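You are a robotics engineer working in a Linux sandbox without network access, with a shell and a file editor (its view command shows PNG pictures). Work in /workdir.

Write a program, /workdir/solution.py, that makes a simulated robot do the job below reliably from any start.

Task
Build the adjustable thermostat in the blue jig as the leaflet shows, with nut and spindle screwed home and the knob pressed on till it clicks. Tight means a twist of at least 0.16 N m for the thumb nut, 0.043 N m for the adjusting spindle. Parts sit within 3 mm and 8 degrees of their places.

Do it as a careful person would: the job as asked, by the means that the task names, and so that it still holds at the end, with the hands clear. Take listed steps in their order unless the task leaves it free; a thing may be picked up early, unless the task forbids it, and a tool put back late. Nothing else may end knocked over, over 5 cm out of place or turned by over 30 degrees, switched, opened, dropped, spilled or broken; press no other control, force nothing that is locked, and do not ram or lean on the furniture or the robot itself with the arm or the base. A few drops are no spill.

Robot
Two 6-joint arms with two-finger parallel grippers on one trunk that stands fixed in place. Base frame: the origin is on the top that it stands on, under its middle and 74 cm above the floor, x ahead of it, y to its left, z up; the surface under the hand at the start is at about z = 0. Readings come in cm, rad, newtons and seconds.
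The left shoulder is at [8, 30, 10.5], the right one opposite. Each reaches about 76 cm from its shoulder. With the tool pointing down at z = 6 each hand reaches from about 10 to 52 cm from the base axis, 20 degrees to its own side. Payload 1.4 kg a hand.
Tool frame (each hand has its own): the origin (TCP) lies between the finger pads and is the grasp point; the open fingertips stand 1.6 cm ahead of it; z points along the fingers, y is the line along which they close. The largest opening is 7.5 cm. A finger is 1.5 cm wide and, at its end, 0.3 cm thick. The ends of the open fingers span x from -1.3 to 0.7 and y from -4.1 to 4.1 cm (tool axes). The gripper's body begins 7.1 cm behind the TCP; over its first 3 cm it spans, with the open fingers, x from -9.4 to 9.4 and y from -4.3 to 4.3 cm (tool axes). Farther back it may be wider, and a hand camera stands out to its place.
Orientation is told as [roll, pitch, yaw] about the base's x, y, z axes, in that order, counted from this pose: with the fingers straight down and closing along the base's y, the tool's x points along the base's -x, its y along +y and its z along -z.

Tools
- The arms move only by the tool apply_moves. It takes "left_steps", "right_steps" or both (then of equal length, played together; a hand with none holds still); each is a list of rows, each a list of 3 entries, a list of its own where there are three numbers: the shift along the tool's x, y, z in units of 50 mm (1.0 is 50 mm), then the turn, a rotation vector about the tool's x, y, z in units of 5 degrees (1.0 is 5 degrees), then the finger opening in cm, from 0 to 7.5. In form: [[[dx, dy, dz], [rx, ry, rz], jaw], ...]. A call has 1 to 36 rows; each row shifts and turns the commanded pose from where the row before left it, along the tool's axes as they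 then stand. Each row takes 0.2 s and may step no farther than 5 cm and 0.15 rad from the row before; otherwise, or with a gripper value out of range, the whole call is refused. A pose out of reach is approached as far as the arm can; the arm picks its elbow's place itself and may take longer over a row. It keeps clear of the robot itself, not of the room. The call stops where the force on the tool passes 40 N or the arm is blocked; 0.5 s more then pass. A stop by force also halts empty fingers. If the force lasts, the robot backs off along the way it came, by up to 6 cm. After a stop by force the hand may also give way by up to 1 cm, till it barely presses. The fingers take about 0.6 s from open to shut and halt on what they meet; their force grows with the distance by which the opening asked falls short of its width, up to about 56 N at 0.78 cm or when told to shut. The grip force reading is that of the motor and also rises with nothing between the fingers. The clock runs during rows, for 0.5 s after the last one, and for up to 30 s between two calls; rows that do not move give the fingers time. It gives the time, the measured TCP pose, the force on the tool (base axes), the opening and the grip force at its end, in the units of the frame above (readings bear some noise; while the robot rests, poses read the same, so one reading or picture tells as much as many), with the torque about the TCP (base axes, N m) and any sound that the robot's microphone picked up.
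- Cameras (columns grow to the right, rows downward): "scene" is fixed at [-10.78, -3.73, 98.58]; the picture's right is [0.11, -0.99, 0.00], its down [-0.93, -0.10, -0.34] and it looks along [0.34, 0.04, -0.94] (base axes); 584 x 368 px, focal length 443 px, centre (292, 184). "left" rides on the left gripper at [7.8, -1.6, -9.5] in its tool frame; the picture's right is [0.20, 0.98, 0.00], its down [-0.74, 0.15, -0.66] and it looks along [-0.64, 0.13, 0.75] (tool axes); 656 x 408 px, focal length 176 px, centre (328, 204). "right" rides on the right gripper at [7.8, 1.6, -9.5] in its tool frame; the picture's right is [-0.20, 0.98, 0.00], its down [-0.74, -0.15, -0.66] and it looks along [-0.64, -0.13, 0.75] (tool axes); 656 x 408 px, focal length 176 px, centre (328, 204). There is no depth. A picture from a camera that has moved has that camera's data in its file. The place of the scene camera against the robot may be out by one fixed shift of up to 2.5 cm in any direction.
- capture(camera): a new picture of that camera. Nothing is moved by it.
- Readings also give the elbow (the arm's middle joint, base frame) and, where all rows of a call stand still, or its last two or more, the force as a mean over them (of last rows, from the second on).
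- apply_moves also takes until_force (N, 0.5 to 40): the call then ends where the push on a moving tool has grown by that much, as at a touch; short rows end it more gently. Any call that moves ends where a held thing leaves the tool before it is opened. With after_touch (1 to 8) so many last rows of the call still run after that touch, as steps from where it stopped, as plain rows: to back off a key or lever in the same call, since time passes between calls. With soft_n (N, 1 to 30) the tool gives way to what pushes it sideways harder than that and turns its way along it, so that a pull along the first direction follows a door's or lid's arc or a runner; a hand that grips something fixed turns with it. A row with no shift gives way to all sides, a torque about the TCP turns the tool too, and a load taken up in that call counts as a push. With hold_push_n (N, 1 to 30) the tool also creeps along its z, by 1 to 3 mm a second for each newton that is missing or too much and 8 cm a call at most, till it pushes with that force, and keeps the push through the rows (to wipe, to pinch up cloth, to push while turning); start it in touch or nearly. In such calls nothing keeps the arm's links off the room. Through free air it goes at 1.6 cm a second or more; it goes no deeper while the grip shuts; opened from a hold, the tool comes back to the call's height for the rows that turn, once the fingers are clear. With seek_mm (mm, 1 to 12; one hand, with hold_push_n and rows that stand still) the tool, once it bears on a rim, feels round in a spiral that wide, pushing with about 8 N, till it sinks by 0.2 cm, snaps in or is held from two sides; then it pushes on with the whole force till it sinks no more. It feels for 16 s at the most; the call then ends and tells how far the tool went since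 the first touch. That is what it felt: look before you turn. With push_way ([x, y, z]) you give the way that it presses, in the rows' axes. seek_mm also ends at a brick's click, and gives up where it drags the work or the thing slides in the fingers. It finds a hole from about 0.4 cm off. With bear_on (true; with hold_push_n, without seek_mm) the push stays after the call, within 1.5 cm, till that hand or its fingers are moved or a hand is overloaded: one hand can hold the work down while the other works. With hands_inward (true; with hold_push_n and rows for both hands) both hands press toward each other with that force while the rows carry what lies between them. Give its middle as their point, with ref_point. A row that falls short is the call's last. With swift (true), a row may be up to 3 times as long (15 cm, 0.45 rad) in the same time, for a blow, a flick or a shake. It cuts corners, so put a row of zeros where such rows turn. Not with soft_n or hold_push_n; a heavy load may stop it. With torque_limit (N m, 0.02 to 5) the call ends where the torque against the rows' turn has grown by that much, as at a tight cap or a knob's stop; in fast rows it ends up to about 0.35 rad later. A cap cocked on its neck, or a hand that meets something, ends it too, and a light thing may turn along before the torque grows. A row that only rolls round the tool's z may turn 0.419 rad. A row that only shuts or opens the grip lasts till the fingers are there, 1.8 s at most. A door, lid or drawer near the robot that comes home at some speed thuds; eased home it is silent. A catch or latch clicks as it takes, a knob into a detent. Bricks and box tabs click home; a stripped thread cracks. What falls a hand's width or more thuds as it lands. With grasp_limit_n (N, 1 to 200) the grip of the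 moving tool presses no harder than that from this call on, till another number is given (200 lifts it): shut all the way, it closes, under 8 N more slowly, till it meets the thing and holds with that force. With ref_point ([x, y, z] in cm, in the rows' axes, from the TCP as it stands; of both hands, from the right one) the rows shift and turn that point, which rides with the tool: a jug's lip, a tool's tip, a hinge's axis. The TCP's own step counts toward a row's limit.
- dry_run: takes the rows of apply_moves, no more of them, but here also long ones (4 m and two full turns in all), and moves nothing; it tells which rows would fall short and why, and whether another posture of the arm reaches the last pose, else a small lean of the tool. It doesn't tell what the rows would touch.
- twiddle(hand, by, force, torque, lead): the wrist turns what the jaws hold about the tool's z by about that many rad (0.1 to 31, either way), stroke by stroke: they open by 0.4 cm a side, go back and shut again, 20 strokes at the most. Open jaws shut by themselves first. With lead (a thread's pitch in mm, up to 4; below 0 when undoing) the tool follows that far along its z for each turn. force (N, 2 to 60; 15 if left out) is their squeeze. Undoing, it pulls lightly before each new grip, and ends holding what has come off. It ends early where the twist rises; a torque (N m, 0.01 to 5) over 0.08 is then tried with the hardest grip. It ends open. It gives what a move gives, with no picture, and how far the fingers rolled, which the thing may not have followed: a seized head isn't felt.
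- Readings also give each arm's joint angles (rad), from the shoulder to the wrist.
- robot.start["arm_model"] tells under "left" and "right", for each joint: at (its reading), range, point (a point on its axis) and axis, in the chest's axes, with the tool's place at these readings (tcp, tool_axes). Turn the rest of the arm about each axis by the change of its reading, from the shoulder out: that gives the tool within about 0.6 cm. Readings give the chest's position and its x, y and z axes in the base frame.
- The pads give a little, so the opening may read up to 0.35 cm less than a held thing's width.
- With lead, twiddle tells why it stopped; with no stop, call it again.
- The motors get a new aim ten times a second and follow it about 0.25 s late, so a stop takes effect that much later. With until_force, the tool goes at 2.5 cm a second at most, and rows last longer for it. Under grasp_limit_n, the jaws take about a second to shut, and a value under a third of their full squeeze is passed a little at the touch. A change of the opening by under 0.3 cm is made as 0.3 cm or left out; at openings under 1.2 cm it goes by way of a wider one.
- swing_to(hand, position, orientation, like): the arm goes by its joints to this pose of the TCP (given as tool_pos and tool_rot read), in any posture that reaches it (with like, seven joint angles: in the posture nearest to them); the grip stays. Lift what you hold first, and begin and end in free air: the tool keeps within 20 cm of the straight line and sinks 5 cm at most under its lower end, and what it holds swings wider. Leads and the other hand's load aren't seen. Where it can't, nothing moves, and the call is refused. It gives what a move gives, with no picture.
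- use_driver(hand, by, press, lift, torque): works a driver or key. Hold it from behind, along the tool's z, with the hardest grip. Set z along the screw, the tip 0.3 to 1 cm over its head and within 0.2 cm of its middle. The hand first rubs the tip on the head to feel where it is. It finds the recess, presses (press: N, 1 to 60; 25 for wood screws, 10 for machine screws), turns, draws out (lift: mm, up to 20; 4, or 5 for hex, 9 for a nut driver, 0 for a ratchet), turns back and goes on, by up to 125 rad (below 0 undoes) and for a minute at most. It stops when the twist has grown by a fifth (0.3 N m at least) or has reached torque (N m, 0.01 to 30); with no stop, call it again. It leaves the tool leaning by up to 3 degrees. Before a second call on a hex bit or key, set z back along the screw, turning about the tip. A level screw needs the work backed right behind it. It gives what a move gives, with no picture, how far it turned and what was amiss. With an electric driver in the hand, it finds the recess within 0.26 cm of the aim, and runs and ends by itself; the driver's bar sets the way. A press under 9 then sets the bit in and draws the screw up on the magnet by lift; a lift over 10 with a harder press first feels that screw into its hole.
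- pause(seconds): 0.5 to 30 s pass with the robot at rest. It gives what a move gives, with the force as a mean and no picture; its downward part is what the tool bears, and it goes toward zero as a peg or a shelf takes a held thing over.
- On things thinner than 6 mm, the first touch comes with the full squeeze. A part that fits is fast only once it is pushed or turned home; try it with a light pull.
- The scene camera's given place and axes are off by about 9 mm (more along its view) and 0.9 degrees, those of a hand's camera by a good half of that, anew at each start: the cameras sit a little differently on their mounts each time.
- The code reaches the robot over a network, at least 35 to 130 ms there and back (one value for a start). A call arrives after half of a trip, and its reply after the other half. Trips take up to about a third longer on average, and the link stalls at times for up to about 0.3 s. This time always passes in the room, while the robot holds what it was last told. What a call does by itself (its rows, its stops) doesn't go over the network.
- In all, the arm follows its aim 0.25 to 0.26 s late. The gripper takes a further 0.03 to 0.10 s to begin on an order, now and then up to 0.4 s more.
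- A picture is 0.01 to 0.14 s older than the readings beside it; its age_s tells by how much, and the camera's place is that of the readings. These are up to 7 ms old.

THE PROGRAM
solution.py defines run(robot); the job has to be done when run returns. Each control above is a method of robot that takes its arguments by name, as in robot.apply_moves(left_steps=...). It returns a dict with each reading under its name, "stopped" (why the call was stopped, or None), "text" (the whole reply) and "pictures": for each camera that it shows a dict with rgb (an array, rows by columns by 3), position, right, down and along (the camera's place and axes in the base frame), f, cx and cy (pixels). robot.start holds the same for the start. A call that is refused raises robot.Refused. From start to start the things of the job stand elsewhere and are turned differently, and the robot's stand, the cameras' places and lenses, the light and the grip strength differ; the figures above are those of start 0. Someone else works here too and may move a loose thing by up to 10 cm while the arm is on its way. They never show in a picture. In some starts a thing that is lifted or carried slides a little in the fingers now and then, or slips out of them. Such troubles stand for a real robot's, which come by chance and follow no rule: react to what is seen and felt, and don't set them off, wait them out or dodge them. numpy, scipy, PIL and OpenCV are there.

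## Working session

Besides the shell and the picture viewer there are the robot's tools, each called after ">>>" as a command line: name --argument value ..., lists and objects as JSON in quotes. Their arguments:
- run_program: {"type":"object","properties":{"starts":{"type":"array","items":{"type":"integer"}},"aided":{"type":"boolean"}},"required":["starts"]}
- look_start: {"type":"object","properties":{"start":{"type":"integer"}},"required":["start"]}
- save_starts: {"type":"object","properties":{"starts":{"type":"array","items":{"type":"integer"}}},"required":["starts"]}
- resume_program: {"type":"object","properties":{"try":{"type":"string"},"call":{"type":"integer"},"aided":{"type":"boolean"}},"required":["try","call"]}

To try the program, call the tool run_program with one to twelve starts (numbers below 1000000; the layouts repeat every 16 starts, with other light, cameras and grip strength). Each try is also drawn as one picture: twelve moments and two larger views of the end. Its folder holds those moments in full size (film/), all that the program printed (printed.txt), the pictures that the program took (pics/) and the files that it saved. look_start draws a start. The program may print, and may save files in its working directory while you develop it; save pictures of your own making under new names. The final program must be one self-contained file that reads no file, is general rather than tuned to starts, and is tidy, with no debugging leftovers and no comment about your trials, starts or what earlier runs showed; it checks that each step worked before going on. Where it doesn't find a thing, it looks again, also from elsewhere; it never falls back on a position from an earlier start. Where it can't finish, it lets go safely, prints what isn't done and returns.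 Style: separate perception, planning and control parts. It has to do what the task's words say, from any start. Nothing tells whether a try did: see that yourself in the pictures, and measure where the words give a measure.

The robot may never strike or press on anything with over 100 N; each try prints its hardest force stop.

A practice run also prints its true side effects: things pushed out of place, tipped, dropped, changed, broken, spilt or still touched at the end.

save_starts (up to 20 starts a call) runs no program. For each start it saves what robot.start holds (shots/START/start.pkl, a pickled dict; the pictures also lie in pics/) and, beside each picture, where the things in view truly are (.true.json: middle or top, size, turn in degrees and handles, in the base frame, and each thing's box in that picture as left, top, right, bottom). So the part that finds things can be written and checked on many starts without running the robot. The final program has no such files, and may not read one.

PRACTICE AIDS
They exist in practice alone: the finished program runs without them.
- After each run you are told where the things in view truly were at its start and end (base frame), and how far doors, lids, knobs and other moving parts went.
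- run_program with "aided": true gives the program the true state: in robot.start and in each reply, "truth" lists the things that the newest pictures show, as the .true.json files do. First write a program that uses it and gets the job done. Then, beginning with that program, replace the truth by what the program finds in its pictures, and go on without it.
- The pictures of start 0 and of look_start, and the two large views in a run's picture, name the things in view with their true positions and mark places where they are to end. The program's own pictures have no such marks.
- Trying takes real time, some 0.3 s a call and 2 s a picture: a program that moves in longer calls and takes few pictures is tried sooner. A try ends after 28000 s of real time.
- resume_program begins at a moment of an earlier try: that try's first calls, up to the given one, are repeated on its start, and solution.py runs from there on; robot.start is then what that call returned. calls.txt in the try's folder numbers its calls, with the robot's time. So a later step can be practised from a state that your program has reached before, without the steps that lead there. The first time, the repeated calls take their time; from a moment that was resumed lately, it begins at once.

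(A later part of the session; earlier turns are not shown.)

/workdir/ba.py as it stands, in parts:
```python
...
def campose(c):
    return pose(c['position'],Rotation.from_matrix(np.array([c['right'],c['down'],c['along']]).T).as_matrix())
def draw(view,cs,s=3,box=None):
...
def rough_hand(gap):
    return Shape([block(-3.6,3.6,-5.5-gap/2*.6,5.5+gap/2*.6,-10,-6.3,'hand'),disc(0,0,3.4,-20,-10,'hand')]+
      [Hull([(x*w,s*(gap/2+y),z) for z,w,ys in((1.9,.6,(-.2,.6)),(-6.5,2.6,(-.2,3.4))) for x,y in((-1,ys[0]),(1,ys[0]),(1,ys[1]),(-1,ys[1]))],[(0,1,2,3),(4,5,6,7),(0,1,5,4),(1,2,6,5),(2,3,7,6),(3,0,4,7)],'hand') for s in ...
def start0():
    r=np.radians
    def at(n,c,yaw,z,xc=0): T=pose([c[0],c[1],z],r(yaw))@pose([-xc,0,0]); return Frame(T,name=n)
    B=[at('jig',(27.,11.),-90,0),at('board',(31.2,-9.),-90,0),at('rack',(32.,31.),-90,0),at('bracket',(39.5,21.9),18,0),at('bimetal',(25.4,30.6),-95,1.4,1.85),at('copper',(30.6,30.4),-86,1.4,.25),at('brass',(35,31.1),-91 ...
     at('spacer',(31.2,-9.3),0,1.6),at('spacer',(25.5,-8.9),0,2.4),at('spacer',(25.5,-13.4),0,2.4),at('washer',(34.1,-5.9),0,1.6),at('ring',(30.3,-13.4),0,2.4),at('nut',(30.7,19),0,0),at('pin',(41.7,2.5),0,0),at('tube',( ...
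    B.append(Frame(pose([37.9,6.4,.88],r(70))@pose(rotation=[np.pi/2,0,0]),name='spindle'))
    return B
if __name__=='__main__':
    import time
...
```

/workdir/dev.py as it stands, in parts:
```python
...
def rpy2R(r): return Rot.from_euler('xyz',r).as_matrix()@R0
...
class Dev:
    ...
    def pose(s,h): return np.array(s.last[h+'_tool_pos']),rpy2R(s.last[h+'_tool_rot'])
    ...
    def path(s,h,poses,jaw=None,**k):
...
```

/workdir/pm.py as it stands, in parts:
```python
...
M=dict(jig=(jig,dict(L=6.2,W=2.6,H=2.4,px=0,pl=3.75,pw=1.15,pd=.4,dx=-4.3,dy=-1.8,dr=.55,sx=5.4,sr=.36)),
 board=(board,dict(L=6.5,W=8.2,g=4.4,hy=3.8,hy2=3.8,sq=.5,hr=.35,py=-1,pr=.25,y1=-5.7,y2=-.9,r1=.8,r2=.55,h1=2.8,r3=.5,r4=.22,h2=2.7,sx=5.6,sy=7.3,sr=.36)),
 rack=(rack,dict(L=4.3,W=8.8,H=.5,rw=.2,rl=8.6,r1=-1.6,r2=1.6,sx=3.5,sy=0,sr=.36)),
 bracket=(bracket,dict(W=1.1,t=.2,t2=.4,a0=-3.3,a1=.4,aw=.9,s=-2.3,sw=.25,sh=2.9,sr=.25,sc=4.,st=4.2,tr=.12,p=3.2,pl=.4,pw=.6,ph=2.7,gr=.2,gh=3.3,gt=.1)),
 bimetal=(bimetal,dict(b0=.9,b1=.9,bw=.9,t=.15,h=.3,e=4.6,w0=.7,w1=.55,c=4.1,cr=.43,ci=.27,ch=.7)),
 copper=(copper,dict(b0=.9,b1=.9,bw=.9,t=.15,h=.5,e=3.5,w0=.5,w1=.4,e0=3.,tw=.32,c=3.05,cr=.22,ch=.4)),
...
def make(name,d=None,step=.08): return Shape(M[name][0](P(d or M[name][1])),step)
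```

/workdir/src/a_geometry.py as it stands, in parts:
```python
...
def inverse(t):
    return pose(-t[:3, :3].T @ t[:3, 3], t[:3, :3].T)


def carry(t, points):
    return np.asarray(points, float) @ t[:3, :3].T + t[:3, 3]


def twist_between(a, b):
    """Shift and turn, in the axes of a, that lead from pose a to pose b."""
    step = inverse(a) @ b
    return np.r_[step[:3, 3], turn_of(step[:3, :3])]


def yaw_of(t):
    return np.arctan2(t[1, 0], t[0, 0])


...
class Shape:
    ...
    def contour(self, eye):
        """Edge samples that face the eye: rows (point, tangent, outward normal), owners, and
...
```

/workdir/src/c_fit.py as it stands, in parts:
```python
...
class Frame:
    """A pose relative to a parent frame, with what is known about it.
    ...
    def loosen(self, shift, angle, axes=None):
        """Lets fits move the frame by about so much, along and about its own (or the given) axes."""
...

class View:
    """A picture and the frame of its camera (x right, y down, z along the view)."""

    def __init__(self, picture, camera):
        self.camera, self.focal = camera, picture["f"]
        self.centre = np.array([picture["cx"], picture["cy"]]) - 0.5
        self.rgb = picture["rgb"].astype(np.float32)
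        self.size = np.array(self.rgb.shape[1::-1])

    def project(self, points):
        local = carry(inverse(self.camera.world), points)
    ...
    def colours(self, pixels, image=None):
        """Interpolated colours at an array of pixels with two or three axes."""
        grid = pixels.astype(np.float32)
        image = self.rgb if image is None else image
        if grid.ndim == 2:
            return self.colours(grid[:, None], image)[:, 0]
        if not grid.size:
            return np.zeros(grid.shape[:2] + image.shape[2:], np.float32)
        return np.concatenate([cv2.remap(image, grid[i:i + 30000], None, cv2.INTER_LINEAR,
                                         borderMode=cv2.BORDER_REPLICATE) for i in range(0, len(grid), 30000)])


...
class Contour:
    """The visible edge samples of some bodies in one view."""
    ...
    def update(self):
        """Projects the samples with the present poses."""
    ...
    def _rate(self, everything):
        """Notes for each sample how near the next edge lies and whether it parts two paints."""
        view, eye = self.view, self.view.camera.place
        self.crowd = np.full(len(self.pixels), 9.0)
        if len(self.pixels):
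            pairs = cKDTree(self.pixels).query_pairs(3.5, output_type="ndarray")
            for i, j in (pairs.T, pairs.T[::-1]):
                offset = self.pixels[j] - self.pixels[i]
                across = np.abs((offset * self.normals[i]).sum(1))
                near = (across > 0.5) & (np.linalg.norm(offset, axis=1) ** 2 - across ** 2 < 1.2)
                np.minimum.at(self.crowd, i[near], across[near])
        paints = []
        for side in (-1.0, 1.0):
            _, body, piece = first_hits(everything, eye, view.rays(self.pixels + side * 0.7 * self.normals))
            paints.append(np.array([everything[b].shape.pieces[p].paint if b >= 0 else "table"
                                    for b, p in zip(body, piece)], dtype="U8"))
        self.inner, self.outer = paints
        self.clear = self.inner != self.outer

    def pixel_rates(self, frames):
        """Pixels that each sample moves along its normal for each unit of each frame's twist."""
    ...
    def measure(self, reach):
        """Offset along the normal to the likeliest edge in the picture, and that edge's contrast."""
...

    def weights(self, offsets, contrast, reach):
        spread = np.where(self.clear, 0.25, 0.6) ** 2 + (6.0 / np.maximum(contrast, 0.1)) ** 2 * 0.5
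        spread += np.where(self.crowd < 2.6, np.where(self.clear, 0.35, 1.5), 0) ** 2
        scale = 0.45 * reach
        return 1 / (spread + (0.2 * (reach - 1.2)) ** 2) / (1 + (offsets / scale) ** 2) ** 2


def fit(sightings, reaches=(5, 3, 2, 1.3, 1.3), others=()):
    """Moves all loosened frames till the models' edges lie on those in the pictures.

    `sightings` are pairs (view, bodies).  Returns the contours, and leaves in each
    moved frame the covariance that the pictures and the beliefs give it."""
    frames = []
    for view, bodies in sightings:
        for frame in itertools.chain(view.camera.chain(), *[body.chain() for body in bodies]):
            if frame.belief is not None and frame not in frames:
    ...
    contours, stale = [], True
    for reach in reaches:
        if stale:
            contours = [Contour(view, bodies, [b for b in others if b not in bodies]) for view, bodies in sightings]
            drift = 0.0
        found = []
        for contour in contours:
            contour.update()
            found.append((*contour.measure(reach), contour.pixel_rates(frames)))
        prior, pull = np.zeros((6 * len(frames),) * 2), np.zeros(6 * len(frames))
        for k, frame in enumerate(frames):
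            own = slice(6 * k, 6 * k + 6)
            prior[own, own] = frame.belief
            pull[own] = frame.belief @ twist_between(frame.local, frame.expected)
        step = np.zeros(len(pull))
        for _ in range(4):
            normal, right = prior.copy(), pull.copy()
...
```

View /workdir/v/a.png

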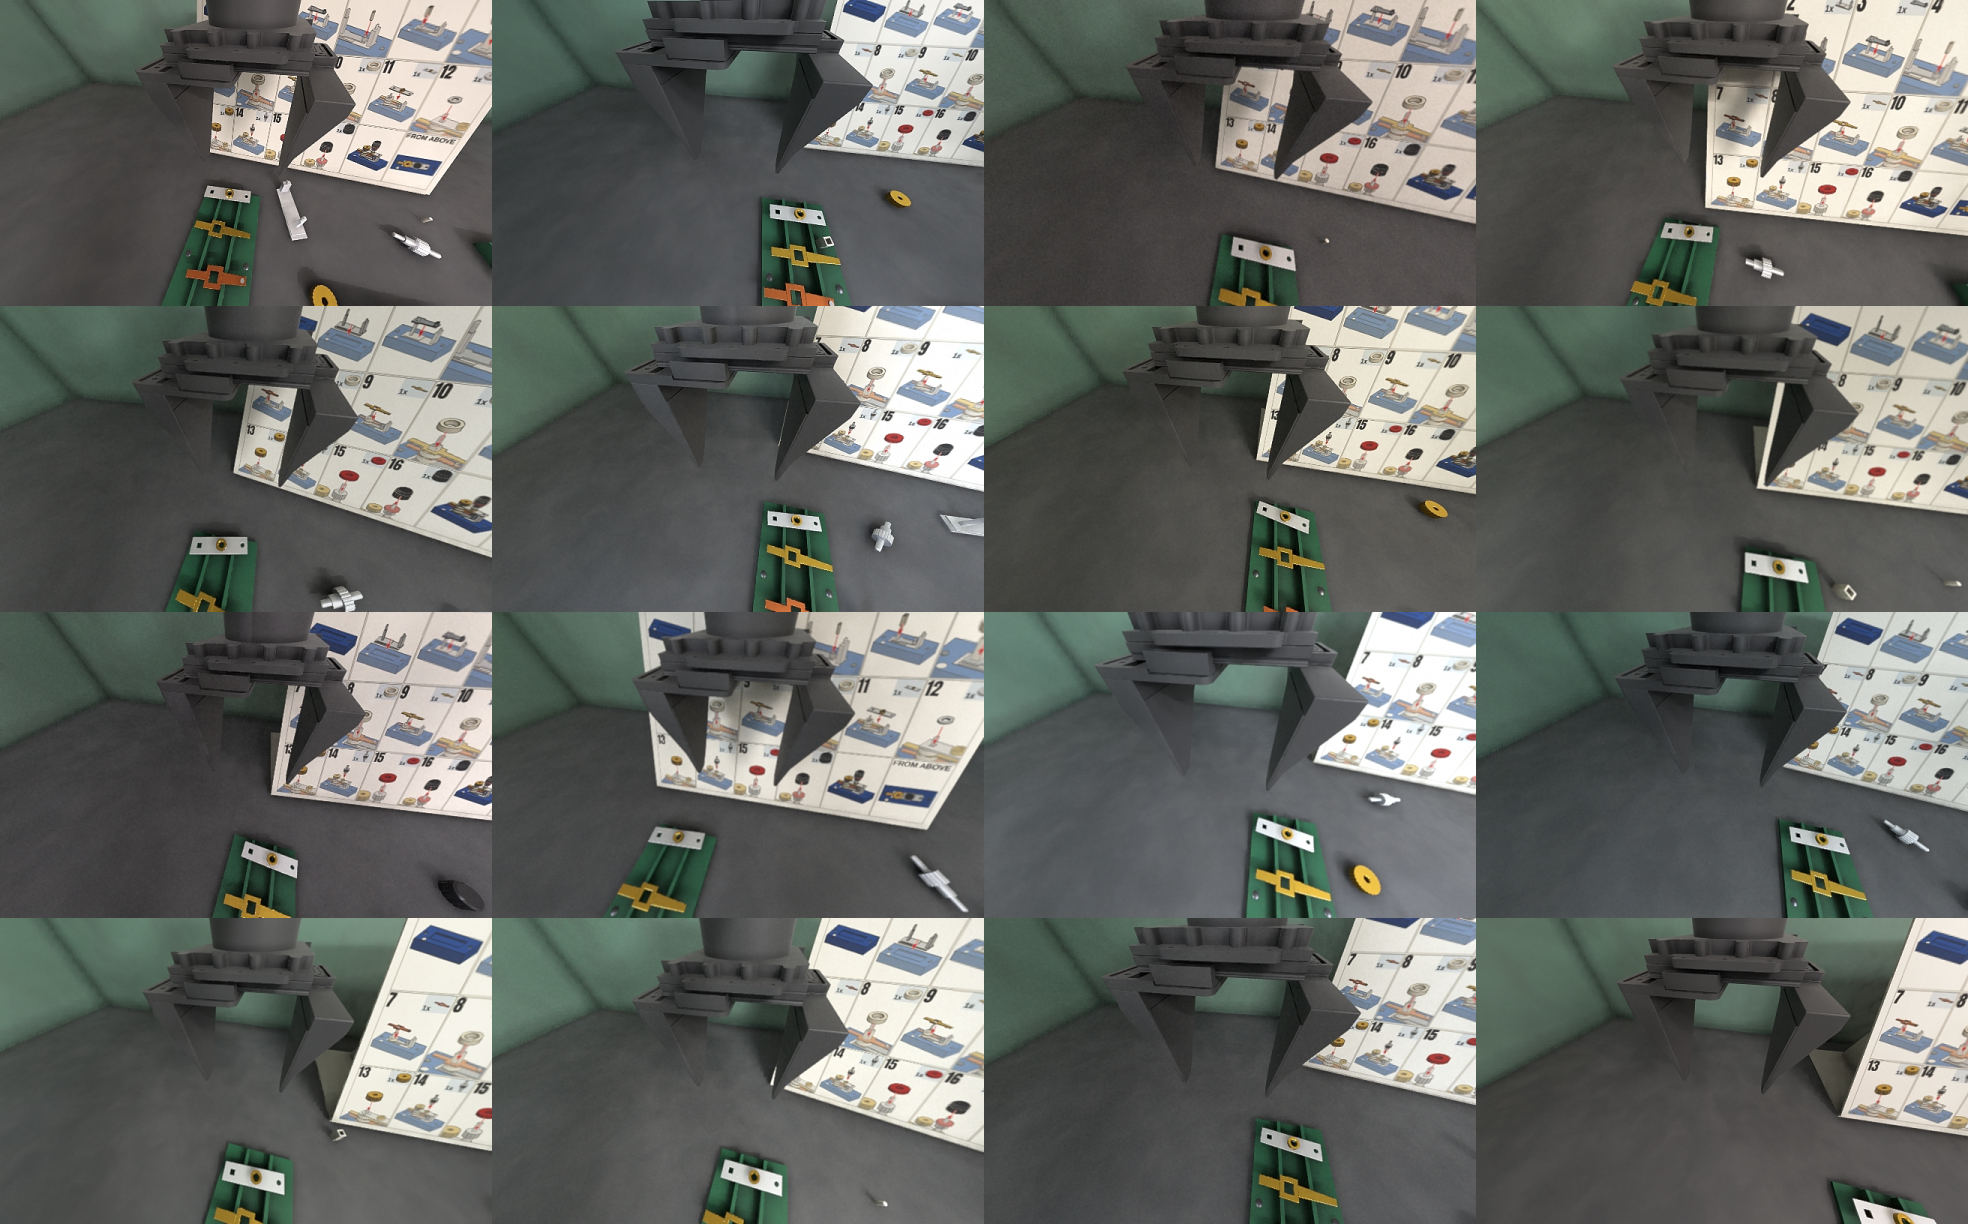

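```bash
cd /workdir; python3 - <<'E'
s=open('src/c_fit.py').read()
s=s.replace('''class View:
    """A picture and the frame of its camera (x right, y down, z along the view)."""
''','''HUES = {"blue": (0.17, 0.29, 0.54), "green": (0.20, 0.48, 0.32), "brass": (0.51, 0.39, 0.10),
        "copper": (0.60, 0.27, 0.13), "red": (0.66, 0.18, 0.16), "grey": (0.34, 0.335, 0.325)}
TINTS = ("blue", "green", "brass", "copper", "red", "light", "dark")
TINT_OF_PAINT = {"white": "light", "steel": "light", "zinc": "light"}


def tint_of(paint):
    name = TINT_OF_PAINT.get(paint, paint)
    return TINTS.index(name if name in TINTS else "dark")


def tint_maps(rgb):
    """For each pixel, how much it looks like each of the tints; and its brightness against the table."""
    few = rgb[::4, ::4].reshape(-1, 3)
    plain = few[(np.ptp(few, axis=1) < 0.16 * few.max(1)) & (few.max(1) > 25) & (few.max(1) < 175)]
    table = np.median(plain, axis=0) if len(plain) > 50 else np.full(3, 85.0)
    balanced = cv2.GaussianBlur(rgb, (0, 0), 0.6) * (table.mean() / table).astype(np.float32)
    total = balanced.sum(2, keepdims=True)
    hue = (balanced + 3) / (total + 9)
    likeness = np.stack([-((hue - np.float32(h)) ** 2).sum(2) for h in HUES.values()], -1) / 0.006
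    likeness = np.exp(likeness - likeness.max(2, keepdims=True))
    likeness /= likeness.sum(2, keepdims=True)
    brightness = total[..., 0] / table.sum()
    light = np.clip((brightness - 1.25) / 0.5, 0, 1)[..., None]
    grey = likeness[..., 5:]
    return np.concatenate([likeness[..., :5], grey * light, grey * (1 - light)], -1).astype(np.float32), brightness


class View:
    """A picture and the frame of its camera (x right, y down, z along the view)."""
''')
s=s.replace('''        self.size = np.array(self.rgb.shape[1::-1])
''','''        self.size = np.array(self.rgb.shape[1::-1])
        self.tints, self.brightness = tint_maps(self.rgb)
''')
s=s.replace('''        return np.concatenate([cv2.remap''','''        if image.ndim == 3 and image.shape[2] > 4:
            return np.concatenate([self.colours(pixels, np.ascontiguousarray(image[..., k:k + 4])) for k in (0, 4)], -1)
        return np.concatenate([cv2.remap''')
s=s.replace('''        self.clear = self.inner != self.outer
''','''        self.clear = self.inner != self.outer
        self.inner_tint, self.outer_tint = (np.array([tint_of(paint) for paint in side], int) for side in paints)
''')
s=s.replace('''    def weights(self, offsets''','''    def search(self, reach):
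        """Offset along the normal to the likeliest change from the inner tint to the outer one."""
        steps = np.arange(-int(reach) - 3, int(reach) + 4)
        chosen = np.flatnonzero(self.inner_tint != self.outer_tint)
        line = np.rint(self.pixels[chosen, None] + steps[None, :, None] * self.normals[chosen, None]).astype(int)
        x, y = np.clip(line, 0, self.view.size - 1).transpose(2, 0, 1)
        inner, outer = (self.view.tints[y, x, tint[chosen, None]] for tint in (self.inner_tint, self.outer_tint))
        before, after = (lambda p: p[:, :-5] + p[:, 1:-4]), (lambda p: p[:, 4:-1] + p[:, 5:])
        change = np.minimum(before(inner) - after(inner), after(outer) - before(outer) + 0.5) / 2
        steps = steps[:-5] + 2.5
        merit = change * np.exp(-0.5 * (steps / (0.8 * reach)) ** 2)
        best = merit.argmax(1)
        top = np.maximum(change[np.arange(len(best)), best], 0)
        near = np.abs(steps - steps[best, None]) < 3.5
        share = near * np.maximum(change - 0.5 * top[:, None], 0) + 1e-9
        offsets, contrast = np.zeros(len(self.pixels)), np.zeros(len(self.pixels))
        offsets[chosen], contrast[chosen] = (share * steps).sum(1) / share.sum(1), 40 * top * (top > 0.3)
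        return offsets, contrast

    def weights(self, offsets''')
s=s.replace("found.append((*contour.measure(reach), contour.pixel_rates(frames)))","found.append((*(contour.search if reach > 3.5 else contour.measure)(reach), contour.pixel_rates(frames)))")
s=s.replace("reaches=(5, 3, 2, 1.3, 1.3)","reaches=(6, 3, 2, 1.3, 1.3)")
s=s.replace("        return 1 / (spread","        return (contrast > 0) / (spread")
open('src/c_fit.py','w').write(s)
E
cat > ba0.py <<'E'
from ba import *
from dev import rpy2R
import time
B=start0()
for b in B: b.shape=make(b.name)
S=pickle.load(open('runs/005_start0/log.pkl','rb'))['shots']+[s for s in pickle.load(open('runs/007_start0/log.pkl','rb'))['shots'] if s['tag'] in('d1','d3')]
print(len(S))
out=[];ims=[]
for i,s in enumerate(S):
    h=s['h']; cam=Frame(campose(s['pic'])).loosen(1,.06); v=View(s['pic'],cam)
    hand=Frame(inverse(cam.world)@pose(s['r'][h+'_tool_pos'],rpy2R(s['r'][h+'_tool_rot'])),cam,rough_hand(max(0,s['r'][h+'_finger_gap'])))
    t=time.time(); c=fit([(v,B)],(40,30,22,16,12,8,6,4,4),[hand])[0]
    o,k=c.search(4); m=c.inner_tint!=c.outer_tint
    print(i,s['tag'],round(time.time()-t,1),m.sum(),np.round(((abs(o)<1.5)&(k>0))[m].mean(),2),np.round(twist_between(cam.expected,cam.local)*[1,1,1,57,57,57],1))
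    out.append(cam.local); ims.append(cv2.resize(draw(v,[c],2)[::-1,::-1],None,fx=.3,fy=.3,interpolation=cv2.INTER_AREA))
pickle.dump(out,open('cams0.pkl','wb'))
E
python3 ba0.py
```

```text
80
0 bracket 0.2 769 0.94 [ 0.3  0.1 -0.8  0.4 -2.6  1. ]
1 bracket 0.2 410 0.77 [-0.2 -0.  -0.9  0.4  0.1  0.7]
2 bracket 0.2 835 0.59 [-0.4 -0.2 -0.5 -1.2 -1.1  2.1]
3 bracket 0.2 1391 0.66 [-0.   0.8  0.5  2.1 -0.9  1.6]
4 bracket 0.2 1106 0.67 [ 0.3  0.5 -0.7  1.6 -2.2 -0.1]
5 bridge 0.2 562 0.65 [-0.2 -0.2 -0.6 -0.5 -0.2  1. ]
6 bridge 0.2 457 0.28 [ 0.1 -0.1 -0.5  1.  -0.4  0.2]
7 bridge 0.3 1494 0.5 [-0.2  0.2 -0.3  0.9 -1.5  1.3]
8 bridge 0.1 496 0.75 [ 0.3  0.6 -0.6 -0.3 -1.9 -0.4]
9 bridge 0.2 1169 0.68 [ 0.1  0.6 -0.3  1.8 -1.4  0.3]
10 brass 0.2 1555 0.73 [ 0.3  0.4 -0.7  0.8 -2.7  1.1]
11 brass 0.3 1718 0.6 [-0.2  0.  -0.4 -0.2 -1.3  2.1]
12 brass 0.4 1647 0.48 [-0.3  0.  -0.2  0.1 -1.3  2.5]
13 brass 0.1 864 0.83 [-0.2 -0.4 -0.3 -0.  -0.9 -0.7]
14 brass 0.2 1315 0.68 [ 0.2  0.3 -0.3  1.2 -1.8  0.6]
15 copper 0.2 1283 0.75 [-0.4 -0.4 -0.3 -0.9 -0.5  0.5]
16 copper 0.3 1196 0.67 [-0.  -0.1 -0.5 -0.9 -2.   1.7]
17 copper 0.2 1289 0.77 [ 0.4  0.4 -0.5  1.4 -2.1  1.5]
18 copper 0.2 1042 0.7 [ 0.   0.3 -0.4 -0.2 -1.3  0.7]
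19 copper 0.2 1493 0.76 [ 0.2  0.3 -0.3  1.2 -1.7  0.5]
20 bimetal 0.1 705 0.86 [-0.5 -0.4 -0.5 -0.6 -0.  -0.2]
21 bimetal 0.1 920 0.58 [-0.4 -0.2 -0.7  0.6  0.6 -0.3]
22 bimetal 0.4 1420 0.68 [-0.2  0.1 -0.3  0.1 -1.5  2.3]
23 bimetal 0.2 1279 0.7 [ 0.2  0.2 -0.6  0.3 -1.9  0.2]
24 bimetal 0.1 590 0.8 [-0.2  0.  -0.2  1.  -0.6  2. ]
25 nut 0.2 1058 0.75 [-0.  -0.1 -0.5 -0.4 -1.5  1.5]
26 nut 0.2 1065 0.53 [-0.8  0.1 -0.6  0.7 -1.   2.1]
27 nut 0.2 595 0.49 [-0.1  0.2 -0.2  1.8 -2.4  1.4]
28 nut 0.3 1122 0.61 [ 0.1  0.4 -0.5  0.4 -1.6  0.5]
29 nut 0.1 707 0.38 [ 0.5 -0.9 -0.4 -2.6 -1.8 -1.5]
30 jig 0.2 704 0.76 [ 0.5  0.6 -1.1  1.3 -2.4  0.9]
31 jig 0.3 996 0.5 [ 0.1 -0.3 -1.2 -0.4 -0.8  0.3]
32 jig 0.2 563 0.79 [ 0.9 -0.2  0.3 -0.3 -2.7  0.9]
33 jig 0.2 908 0.58 [ 0.4 -0.1 -0.8  0.7 -1.4 -0.3]
34 jig 0.2 645 0.59 [-0.3 -0.5  0.5  0.7  2.   3.4]
35 spindle 0.2 203 0.27 [-1.4  0.4 -1.6  0.1  0.8  4.5]
36 spindle 0.2 771 0.45 [-1.3 -0.4 -0.3  0.4  1.   1.3]
37 spindle 0.2 594 0.37 [-0.5 -0.3 -0.2 -0.9 -1.1  1.6]
38 spindle 0.3 1094 0.48 [-0.1  0.7 -0.7  1.6 -0.8  0.4]
39 spindle 0.2 477 0.6 [ 0.2  0.1  0.1  1.2 -2.1  0.7]
40 pin 0.2 655 0.66 [ 0.  -1.   0.2 -1.1 -2.   1.4]
41 pin 0.3 1174 0.4 [-0.3 -0.2 -0.4  1.  -0.6  0.3]
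42 pin 0.2 705 0.75 [-0.2 -0.6 -0.7 -2.4 -1.3  1.3]
43 pin 0.2 693 0.47 [-0.5 -0.1 -0.8  0.6 -0.7  1.2]
44 pin 0.1 247 0.79 [-0.5  0.4  0.2  0.6 -0.9  2.5]
45 home 0.2 1455 0.77 [-0.  -0.6 -0.2 -1.2 -2.   0.9]
46 up 0.3 1310 0.56 [-0.1  0.2 -0.3  2.   1.3 -0.5]
47 washer 0.1 388 0.89 [-0.1 -0.6 -0.5  1.4  1.3  0.7]
48 washer 0.1 518 0.68 [-0.1 -0.5 -0.7  1.   1.2  0.3]
49 washer 0.2 588 0.68 [-0.4 -0.3 -0.7  0.8  0.6 -0.5]
50 washer 0.2 1093 0.62 [-0.1 -0.3 -0.6  0.4  1.1  0.5]
51 washer 0.3 962 0.36 [ 0.4 -0.7 -0.1 -0.9 -0.1 -0.4]
52 spacer 0.3 1203 0.7 [-0.3 -0.8  0.1 -1.9  0.3 -0.7]
53 spacer 0.1 515 0.79 [ 0.2 -0.5 -0.8  1.3  0.3  1.1]
54 spacer 0.3 889 0.51 [-0.1 -0.3 -0.8  1.2  0.7 -0.2]
55 spacer 0.3 1335 0.57 [ 0.1 -0.3 -0.5 -0.2  0.9 -0.1]
56 spacer 0.3 1670 0.39 [ 0.2 -0.2 -0.3 -0.  -0.1 -1.2]
57 pegs 0.4 1174 0.47 [-0.4 -0.1 -0.9  1.7  1.3 -0.5]
58 pegs 0.2 1162 0.56 [-0.3 -0.  -0.7  0.6  1.4 -0.3]
59 pegs 0.3 858 0.53 [-0.4 -0.2 -0.8  1.6 -0.   0.6]
60 pegs 0.3 1440 0.47 [-0.1 -0.5 -0.9  0.   0.8 -0.1]
61 pegs 0.2 878 0.55 [-0.4 -0.9 -0.1 -1.6  2.9  1. ]
62 tube 0.2 157 0.46 [ 0.6 -1.2  1.5 -0.8  3.8  2.1]
63 tube 0.2 223 0.51 [-0.2 -1.1  0.6 -0.1  5.2  2.4]
64 tube 0.2 728 0.63 [-0.3 -0.2 -0.8  1.2 -0.6 -0. ]
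65 tube 0.2 318 0.64 [-0.3 -0.  -0.7  1.   2.2 -1.7]
66 tube 0.3 1466 0.56 [ 0.1  0.  -0.7 -0.5  1.3  0.7]
67 knob 0.2 242 0.72 [ 0.8 -0.4 -1.   0.6  1.5  0.9]
68 knob 0.2 210 0.55 [-0.   0.4 -0.3  5.7  1.5 -1.2]
69 knob 0.3 736 0.49 [-0.7 -0.3 -1.   1.   0.1  0.5]
70 knob 0.2 233 0.64 [-0.2 -0.  -1.   1.6  2.5 -0.9]
71 knob 0.2 874 0.78 [-0.3 -0.  -0.5  1.7  0.1 -0.3]
72 d1 0.3 2004 0.62 [-0.1 -0.6 -0.4 -0.6 -1.8  1.2]
73 d1 0.3 1998 0.6 [-0.1 -0.6 -0.4 -0.6 -1.8  1.2]
74 d1 0.3 2033 0.61 [-0.1 -0.6 -0.4 -0.7 -1.9  1.3]
75 d1 0.3 2032 0.61 [-0.1 -0.6 -0.4 -0.7 -1.9  1.2]
76 d3 0.3 2013 0.62 [-0.1 -0.7 -0.4 -0.7 -1.9  1.4]
77 d3 0.3 1943 0.62 [-0.1 -0.6 -0.3 -0.7 -1.8  1.3]
78 d3 0.4 1939 0.69 [-0.2 -0.4 -0.2 -0.5 -1.4  0.9]
79 d3 0.3 1938 0.62 [-0.1 -0.7 -0.4 -0.7 -1.9  1.4]
```

```bash
cd /workdir; sed -i "s/r(70))@pose(rotation=\[np.pi\/2,0,0\])/r(70))@pose(rotation=[0,-np.pi\/2,0])/" ba.py; cat > ba1.py <<'E'
from ba import *
from dev import rpy2R
import time,os,sys,json
def load():
    B=start0()
    S=pickle.load(open('runs/005_start0/log.pkl','rb'))['shots']+[s for s in pickle.load(open('runs/007_start0/log.pkl','rb'))['shots'] if s['tag'] in('d1','d3')]
    cams=pickle.load(open('cams0.pkl','rb')); D={k:dict(v[1]) for k,v in M.items()}
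    keep=list(range(72))+[72]
    for b in B:
        if b.name in('jig','board','rack'): b.loosen([1,1,1e-4],[1e-4,1e-4,.02])
        elif b.name=='spindle': b.loosen([.1,.1,.1],[.1,.1,1e-3])
        else: b.loosen([.06,.06,1e-3],[1e-3,1e-3,.02])
    if os.path.exists('ba.pkl'):
        cams,loc,D0=pickle.load(open('ba.pkl','rb'))
        for b,l in zip(B,loc): b.local=l
        for k in D: D[k].update({a:b for a,b in D0.get(k,{}).items() if a in D[k]})
    V=[]
    for i in keep:
        s=S[i];h=s['h']; cam=Frame(campose(s['pic'])).loosen(1,.06); v=View(s['pic'],cam); v.i=i; v.tag=s['tag']; v.s=s
        v.hand=Frame(inverse(cam.world)@pose(s['r'][h+'_tool_pos'],rpy2R(s['r'][h+'_tool_rot'])),cam,rough_hand(max(0,s['r'][h+'_finger_gap'])))
        cam.local=cams[i]; V.append(v)
    for b in B: b.shape=make(b.name,D[b.name])
    return B,V,D,cams
FIXED={('jig','px'),('bridge','zz')}
def run(reaches):
    B,V,D,cams=load()
    names=[(k,a) for k in D for a in D[k] if (k,a) not in FIXED]; nb=6*len(B); nd=len(names); ng=nb+nd+4
    for reach in reaches:
        t=time.time()
        sh={k:make(k,D[k]) for k in D}
        for b in B: b.shape=sh[b.name]
        pert={(k,a):make(k,{**D[k],a:D[k][a]+1e-4}) for k,a in names}
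        data=[]
        for v in V:
            c=Contour(v,B,[v.hand]); off,con=(c.search if reach>3.5 else c.measure)(reach)
            Jc=c.pixel_rates([v.camera]); Jg=np.zeros((len(off),ng),'f'); Jg[:,:nb]=c.pixel_rates(B)
            for bi,b in enumerate(B):
                m=np.flatnonzero(c.body==bi)
                if not len(m): continue
                eye=carry(inverse(b.world),v.camera.place); base=b.shape.contour(eye)[0]
                for j,(k,a) in enumerate(names):
                    if k!=b.name: continue
                    r=pert[k,a].contour(eye)[0]
                    if len(r)!=len(base): continue
                    d=(r[c.number[m],:3]-base[c.number[m],:3])/1e-4
                    if np.abs(d).max()>5: continue
                    Jg[m,nb+j]=(Jg[m,6*bi:6*bi+3]*d).sum(1)
            fl=(c.pixels-v.centre); rad=(fl*c.normals).sum(1)
            Jg[:,-4]=rad; Jg[:,-3:-1]=c.normals; Jg[:,-1]=rad*(fl**2).sum(1)/v.focal**2
            data.append((c,off,con,Jc,Jg))
        g=np.zeros(ng); cs=[np.zeros(6) for v in V]
        for it in range(4):
            N=np.zeros((ng,ng)); r=np.zeros(ng); back=[]
            for i,b in enumerate(B): N[6*i:6*i+6,6*i:6*i+6]=b.belief; r[6*i:6*i+6]=b.belief@twist_between(b.local,b.expected)
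            for j,(k,a) in enumerate(names): N[nb+j,nb+j]=1/.2**2+1/.03**2; r[nb+j]=(M[k][1][a]-D[k][a])/.2**2
            for j in range(4): N[-1-j,-1-j]=1e12 if not INTR else 1
            for v,(c,off,con,Jc,Jg),cc in zip(V,data,cs):
                w=.15*c.weights(off-Jc@cc-Jg@g,con,reach)
                A=Jc.T@(Jc*w[:,None])+v.camera.belief; a=Jc.T@(w*off)+v.camera.belief@twist_between(v.camera.local,v.camera.expected)
                Bm=Jc.T@(Jg*w[:,None]); Ai=np.linalg.inv(A)
                N+=Jg.T@(Jg*w[:,None])-Bm.T@Ai@Bm; r+=Jg.T@(w*off)-Bm.T@Ai@a; back.append((Ai,a,Bm))
            g=np.linalg.solve(N,r); cs=[Ai@(a-Bm@g) for Ai,a,Bm in back]
        if INTR: print('intr',g[-4:],np.sqrt(np.diag(np.linalg.inv(N)))[-4:]); return
        for v,cc in zip(V,cs): v.camera.local=v.camera.local@pose(cc[:3],cc[3:]); cams[v.i]=v.camera.local
        for i,b in enumerate(B): b.local=b.local@pose(g[6*i:6*i+3],g[6*i+3:6*i+6])
        for j,(k,a) in enumerate(names): D[k][a]+=g[nb+j]
        q=[((abs(off)<.5)&(con>0))[c.clear].mean() for c,off,con,_,_ in data]
        print(reach,round(time.time()-t),'inl',np.round(np.median(q),2),'low',[(v.i,round(x,2)) for v,x in zip(V,q) if x<.35][:12],flush=True)
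    pickle.dump((cams,[b.local for b in B],D),open('ba.pkl','wb'))
    sd=np.sqrt(np.diag(np.linalg.inv(N)))
    for k in D: print(k,' '.join(f"{a}={D[k][a]:.3f}"+('?' if (k,a) in names and sd[nb+names.index((k,a))]>.015 else '') for a in D[k]))
    for b in B: print(b.name,np.round(b.place,2),round(np.degrees(yaw_of(b.world)),1),end='; ')
INTR=False
if __name__=='__main__':
    if sys.argv[1]=='intr': INTR=True; run([1.5])
    else: run([float(x) for x in sys.argv[1:]])
E
rm -f ba.pkl; time python3 ba1.py 12 12 10 8 8 6 6 5 4 4
```

```text
12.0 8 inl 0.34 low [(2, np.float64(0.28)), (3, np.float64(0.3)), (6, np.float64(0.17)), (7, np.float64(0.19)), (9, np.float64(0.34)), (10, np.float64(0.33)), (11, np.float64(0.26)), (12, np.float64(0.2)), (19, np.float64(0.33)), (22, np.float64(0.31)), (26, np.float64(0.21)), (27, np.float64(0.23))]
12.0 8 inl 0.41 low [(6, np.float64(0.15)), (7, np.float64(0.29)), (12, np.float64(0.28)), (26, np.float64(0.3)), (27, np.float64(0.26)), (28, np.float64(0.35)), (29, np.float64(0.29)), (33, np.float64(0.33)), (35, np.float64(0.28)), (37, np.float64(0.23)), (38, np.float64(0.25)), (41, np.float64(0.23))]
10.0 9 inl 0.45 low [(6, np.float64(0.19)), (7, np.float64(0.29)), (12, np.float64(0.31)), (26, np.float64(0.33)), (27, np.float64(0.34)), (29, np.float64(0.31)), (35, np.float64(0.22)), (36, np.float64(0.32)), (37, np.float64(0.26)), (38, np.float64(0.26)), (41, np.float64(0.26)), (43, np.float64(0.27))]
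8.0 8 inl 0.45 low [(6, np.float64(0.17)), (7, np.float64(0.33)), (12, np.float64(0.31)), (27, np.float64(0.35)), (29, np.float64(0.31)), (35, np.float64(0.21)), (36, np.float64(0.35)), (37, np.float64(0.26)), (38, np.float64(0.3)), (41, np.float64(0.27)), (43, np.float64(0.26)), (51, np.float64(0.21))]
8.0 8 inl 0.45 low [(6, np.float64(0.19)), (7, np.float64(0.32)), (12, np.float64(0.32)), (29, np.float64(0.32)), (35, np.float64(0.31)), (37, np.float64(0.29)), (38, np.float64(0.31)), (41, np.float64(0.27)), (43, np.float64(0.28)), (51, np.float64(0.22)), (54, np.float64(0.33)), (56, np.float64(0.19))]
6.0 8 inl 0.45 low [(6, np.float64(0.17)), (7, np.float64(0.33)), (12, np.float64(0.31)), (27, np.float64(0.34)), (29, np.float64(0.32)), (35, np.float64(0.32)), (37, np.float64(0.31)), (38, np.float64(0.3)), (41, np.float64(0.27)), (43, np.float64(0.28)), (51, np.float64(0.23)), (54, np.float64(0.34))]
6.0 9 inl 0.44 low [(6, np.float64(0.19)), (7, np.float64(0.34)), (12, np.float64(0.31)), (21, np.float64(0.34)), (27, np.float64(0.34)), (29, np.float64(0.32)), (37, np.float64(0.32)), (38, np.float64(0.32)), (41, np.float64(0.28)), (43, np.float64(0.27)), (51, np.float64(0.23)), (54, np.float64(0.33))]
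5.0 9 inl 0.44 low [(6, np.float64(0.2)), (7, np.float64(0.35)), (12, np.float64(0.32)), (21, np.float64(0.33)), (27, np.float64(0.34)), (29, np.float64(0.31)), (37, np.float64(0.3)), (38, np.float64(0.33)), (41, np.float64(0.27)), (43, np.float64(0.29)), (51, np.float64(0.25)), (54, np.float64(0.34))]
4.0 8 inl 0.44 low [(6, np.float64(0.2)), (12, np.float64(0.33)), (21, np.float64(0.31)), (29, np.float64(0.31)), (37, np.float64(0.33)), (38, np.float64(0.31)), (41, np.float64(0.26)), (43, np.float64(0.29)), (51, np.float64(0.25)), (54, np.float64(0.34)), (56, np.float64(0.21)), (62, np.float64(0.33))]
4.0 9 inl 0.45 low [(6, np.float64(0.21)), (7, np.float64(0.35)), (12, np.float64(0.33)), (21, np.float64(0.31)), (29, np.float64(0.31)), (37, np.float64(0.34)), (38, np.float64(0.33)), (41, np.float64(0.28)), (43, np.float64(0.31)), (51, np.float64(0.26)), (54, np.float64(0.34)), (56, np.float64(0.2))]
jig L=6.301 W=2.616 H=2.123 px=0.000 pl=3.751? pw=1.151? pd=0.400? dx=-4.312 dy=-1.905 dr=0.510 sx=5.426 sr=0.309
board L=6.532 W=8.157 g=4.390 hy=3.800? hy2=3.800? sq=0.498? hr=0.350? py=-1.015? pr=0.263? y1=-5.883? y2=-1.181 r1=0.673? r2=0.423 h1=2.676 r3=0.467? r4=0.179? h2=2.642? sx=5.601 sy=7.223 sr=0.312
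rack L=4.398 W=8.796 H=0.334 rw=0.061 rl=8.539 r1=-1.402 r2=1.567 sx=3.591 sy=0.020 sr=0.318
bracket W=1.074 t=0.183 t2=0.392 a0=-3.250? a1=0.495? aw=0.970 s=-2.134 sw=0.227 sh=2.897? sr=0.244 sc=3.941? st=4.099? tr=0.070? p=3.273 pl=0.344 pw=0.553 ph=2.682? gr=0.195 gh=3.344? gt=0.115?
bimetal b0=0.918 b1=0.913 bw=0.911 t=0.035 h=0.282 e=4.617 w0=0.666 w1=0.553 c=4.107 cr=0.398 ci=0.305? ch=0.671
copper b0=0.930 b1=0.929 bw=0.927 t=0.032 h=0.436 e=3.512 w0=0.479 w1=0.351 e0=2.998 tw=0.342 c=3.108 cr=0.190 ch=0.349?
brass b0=0.976 b1=0.949 bw=0.940 t=0.004 h=0.414 e=4.414 w0=0.522 w1=0.270 e0=3.051 tw=0.445
bridge b0=0.997 e=6.054 bw=0.925 t=0.043 h=0.274 p=5.436 pr=0.236 c=2.813 cr=0.615 ci=0.322 ch=0.578
spacer r=1.121 h=0.631 i=0.641
washer r=0.690 h=0.181 i=0.330
ring r=1.214 h=0.379 i=0.324?
nut r=1.188 h=1.087 i=0.288
pin r=0.172 h=1.211?
tube r=0.312 h=2.228 i=0.242?
knob r=1.288? h1=1.500? h=1.700? rt=1.100?
spindle r0=0.243 a=2.435 b=1.431? r1=0.448 c=0.435 r=0.857 r2=0.253 d=1.995
jig [27.5  10.99 -0.  ] -89.9; board [31.54 -9.06 -0.  ] -90.0; rack [31.96 31.09 -0.  ] -89.7; bracket [39.57 21.96  0.  ] 17.9; bimetal [25.52 32.49  1.4 ] -94.5; copper [30.53 30.75  1.4 ] -85.5; brass [35.02 31.88  1.4 ] -90.7; bridge [39.72 34.29  1.4 ] -87.4; spacer [31.28 -9.29  1.6 ] -0.0; spacer [25.5  -8.95  2.4 ] -0.0; spacer [ 25.53 -13.43   2.4 ] 0.0; washer [34.18 -5.91  1.6 ] -0.0; ring [ 30.35 -13.43   2.4 ] -0.0; nut [30.75 19.08  0.  ] 0.0; pin [41.65  2.39  0.  ] -0.0; tube [ 16.48 -17.5    0.  ] -40.4; knob [ 15.31 -11.01  -0.  ] 0.0; spindle [37.82  6.09  0.93] 69.8; 
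real	1m32.130s
user	1m46.078s
sys	0m1.229s
```

```bash
cd /workdir; sed -i "s/INTR=True; run(\[1.5\])/INTR=True; run([float(sys.argv[2])])/; s/(v.i,round(x,2))/v.i/" ba1.py; python3 ba1.py intr 6; python3 ba1.py intr 3; cat > bav.py <<'E'
from ba1 import *
B,V,D,cams=load()
ims=[]
s=float(sys.argv[1])
for i in map(int,sys.argv[2:]):
    v=[v for v in V if v.i==i][0]; c=Contour(v,B,[v.hand]); ims.append(draw(v,[c],s)[::-1,::-1][int(100*s):])
cv2.imwrite('v/a.png',np.vstack(ims))
E
python3 bav.py 3 56 12
```

```text
intr [-0.00689252 -0.01163535 -0.06220343 -0.00159424] [0.00094112 0.13451392 0.18699284 0.00031307]
intr [-0.00067007  0.12244176 -0.18902391 -0.00037931] [0.00036495 0.05574396 0.07611084 0.00011895]
```

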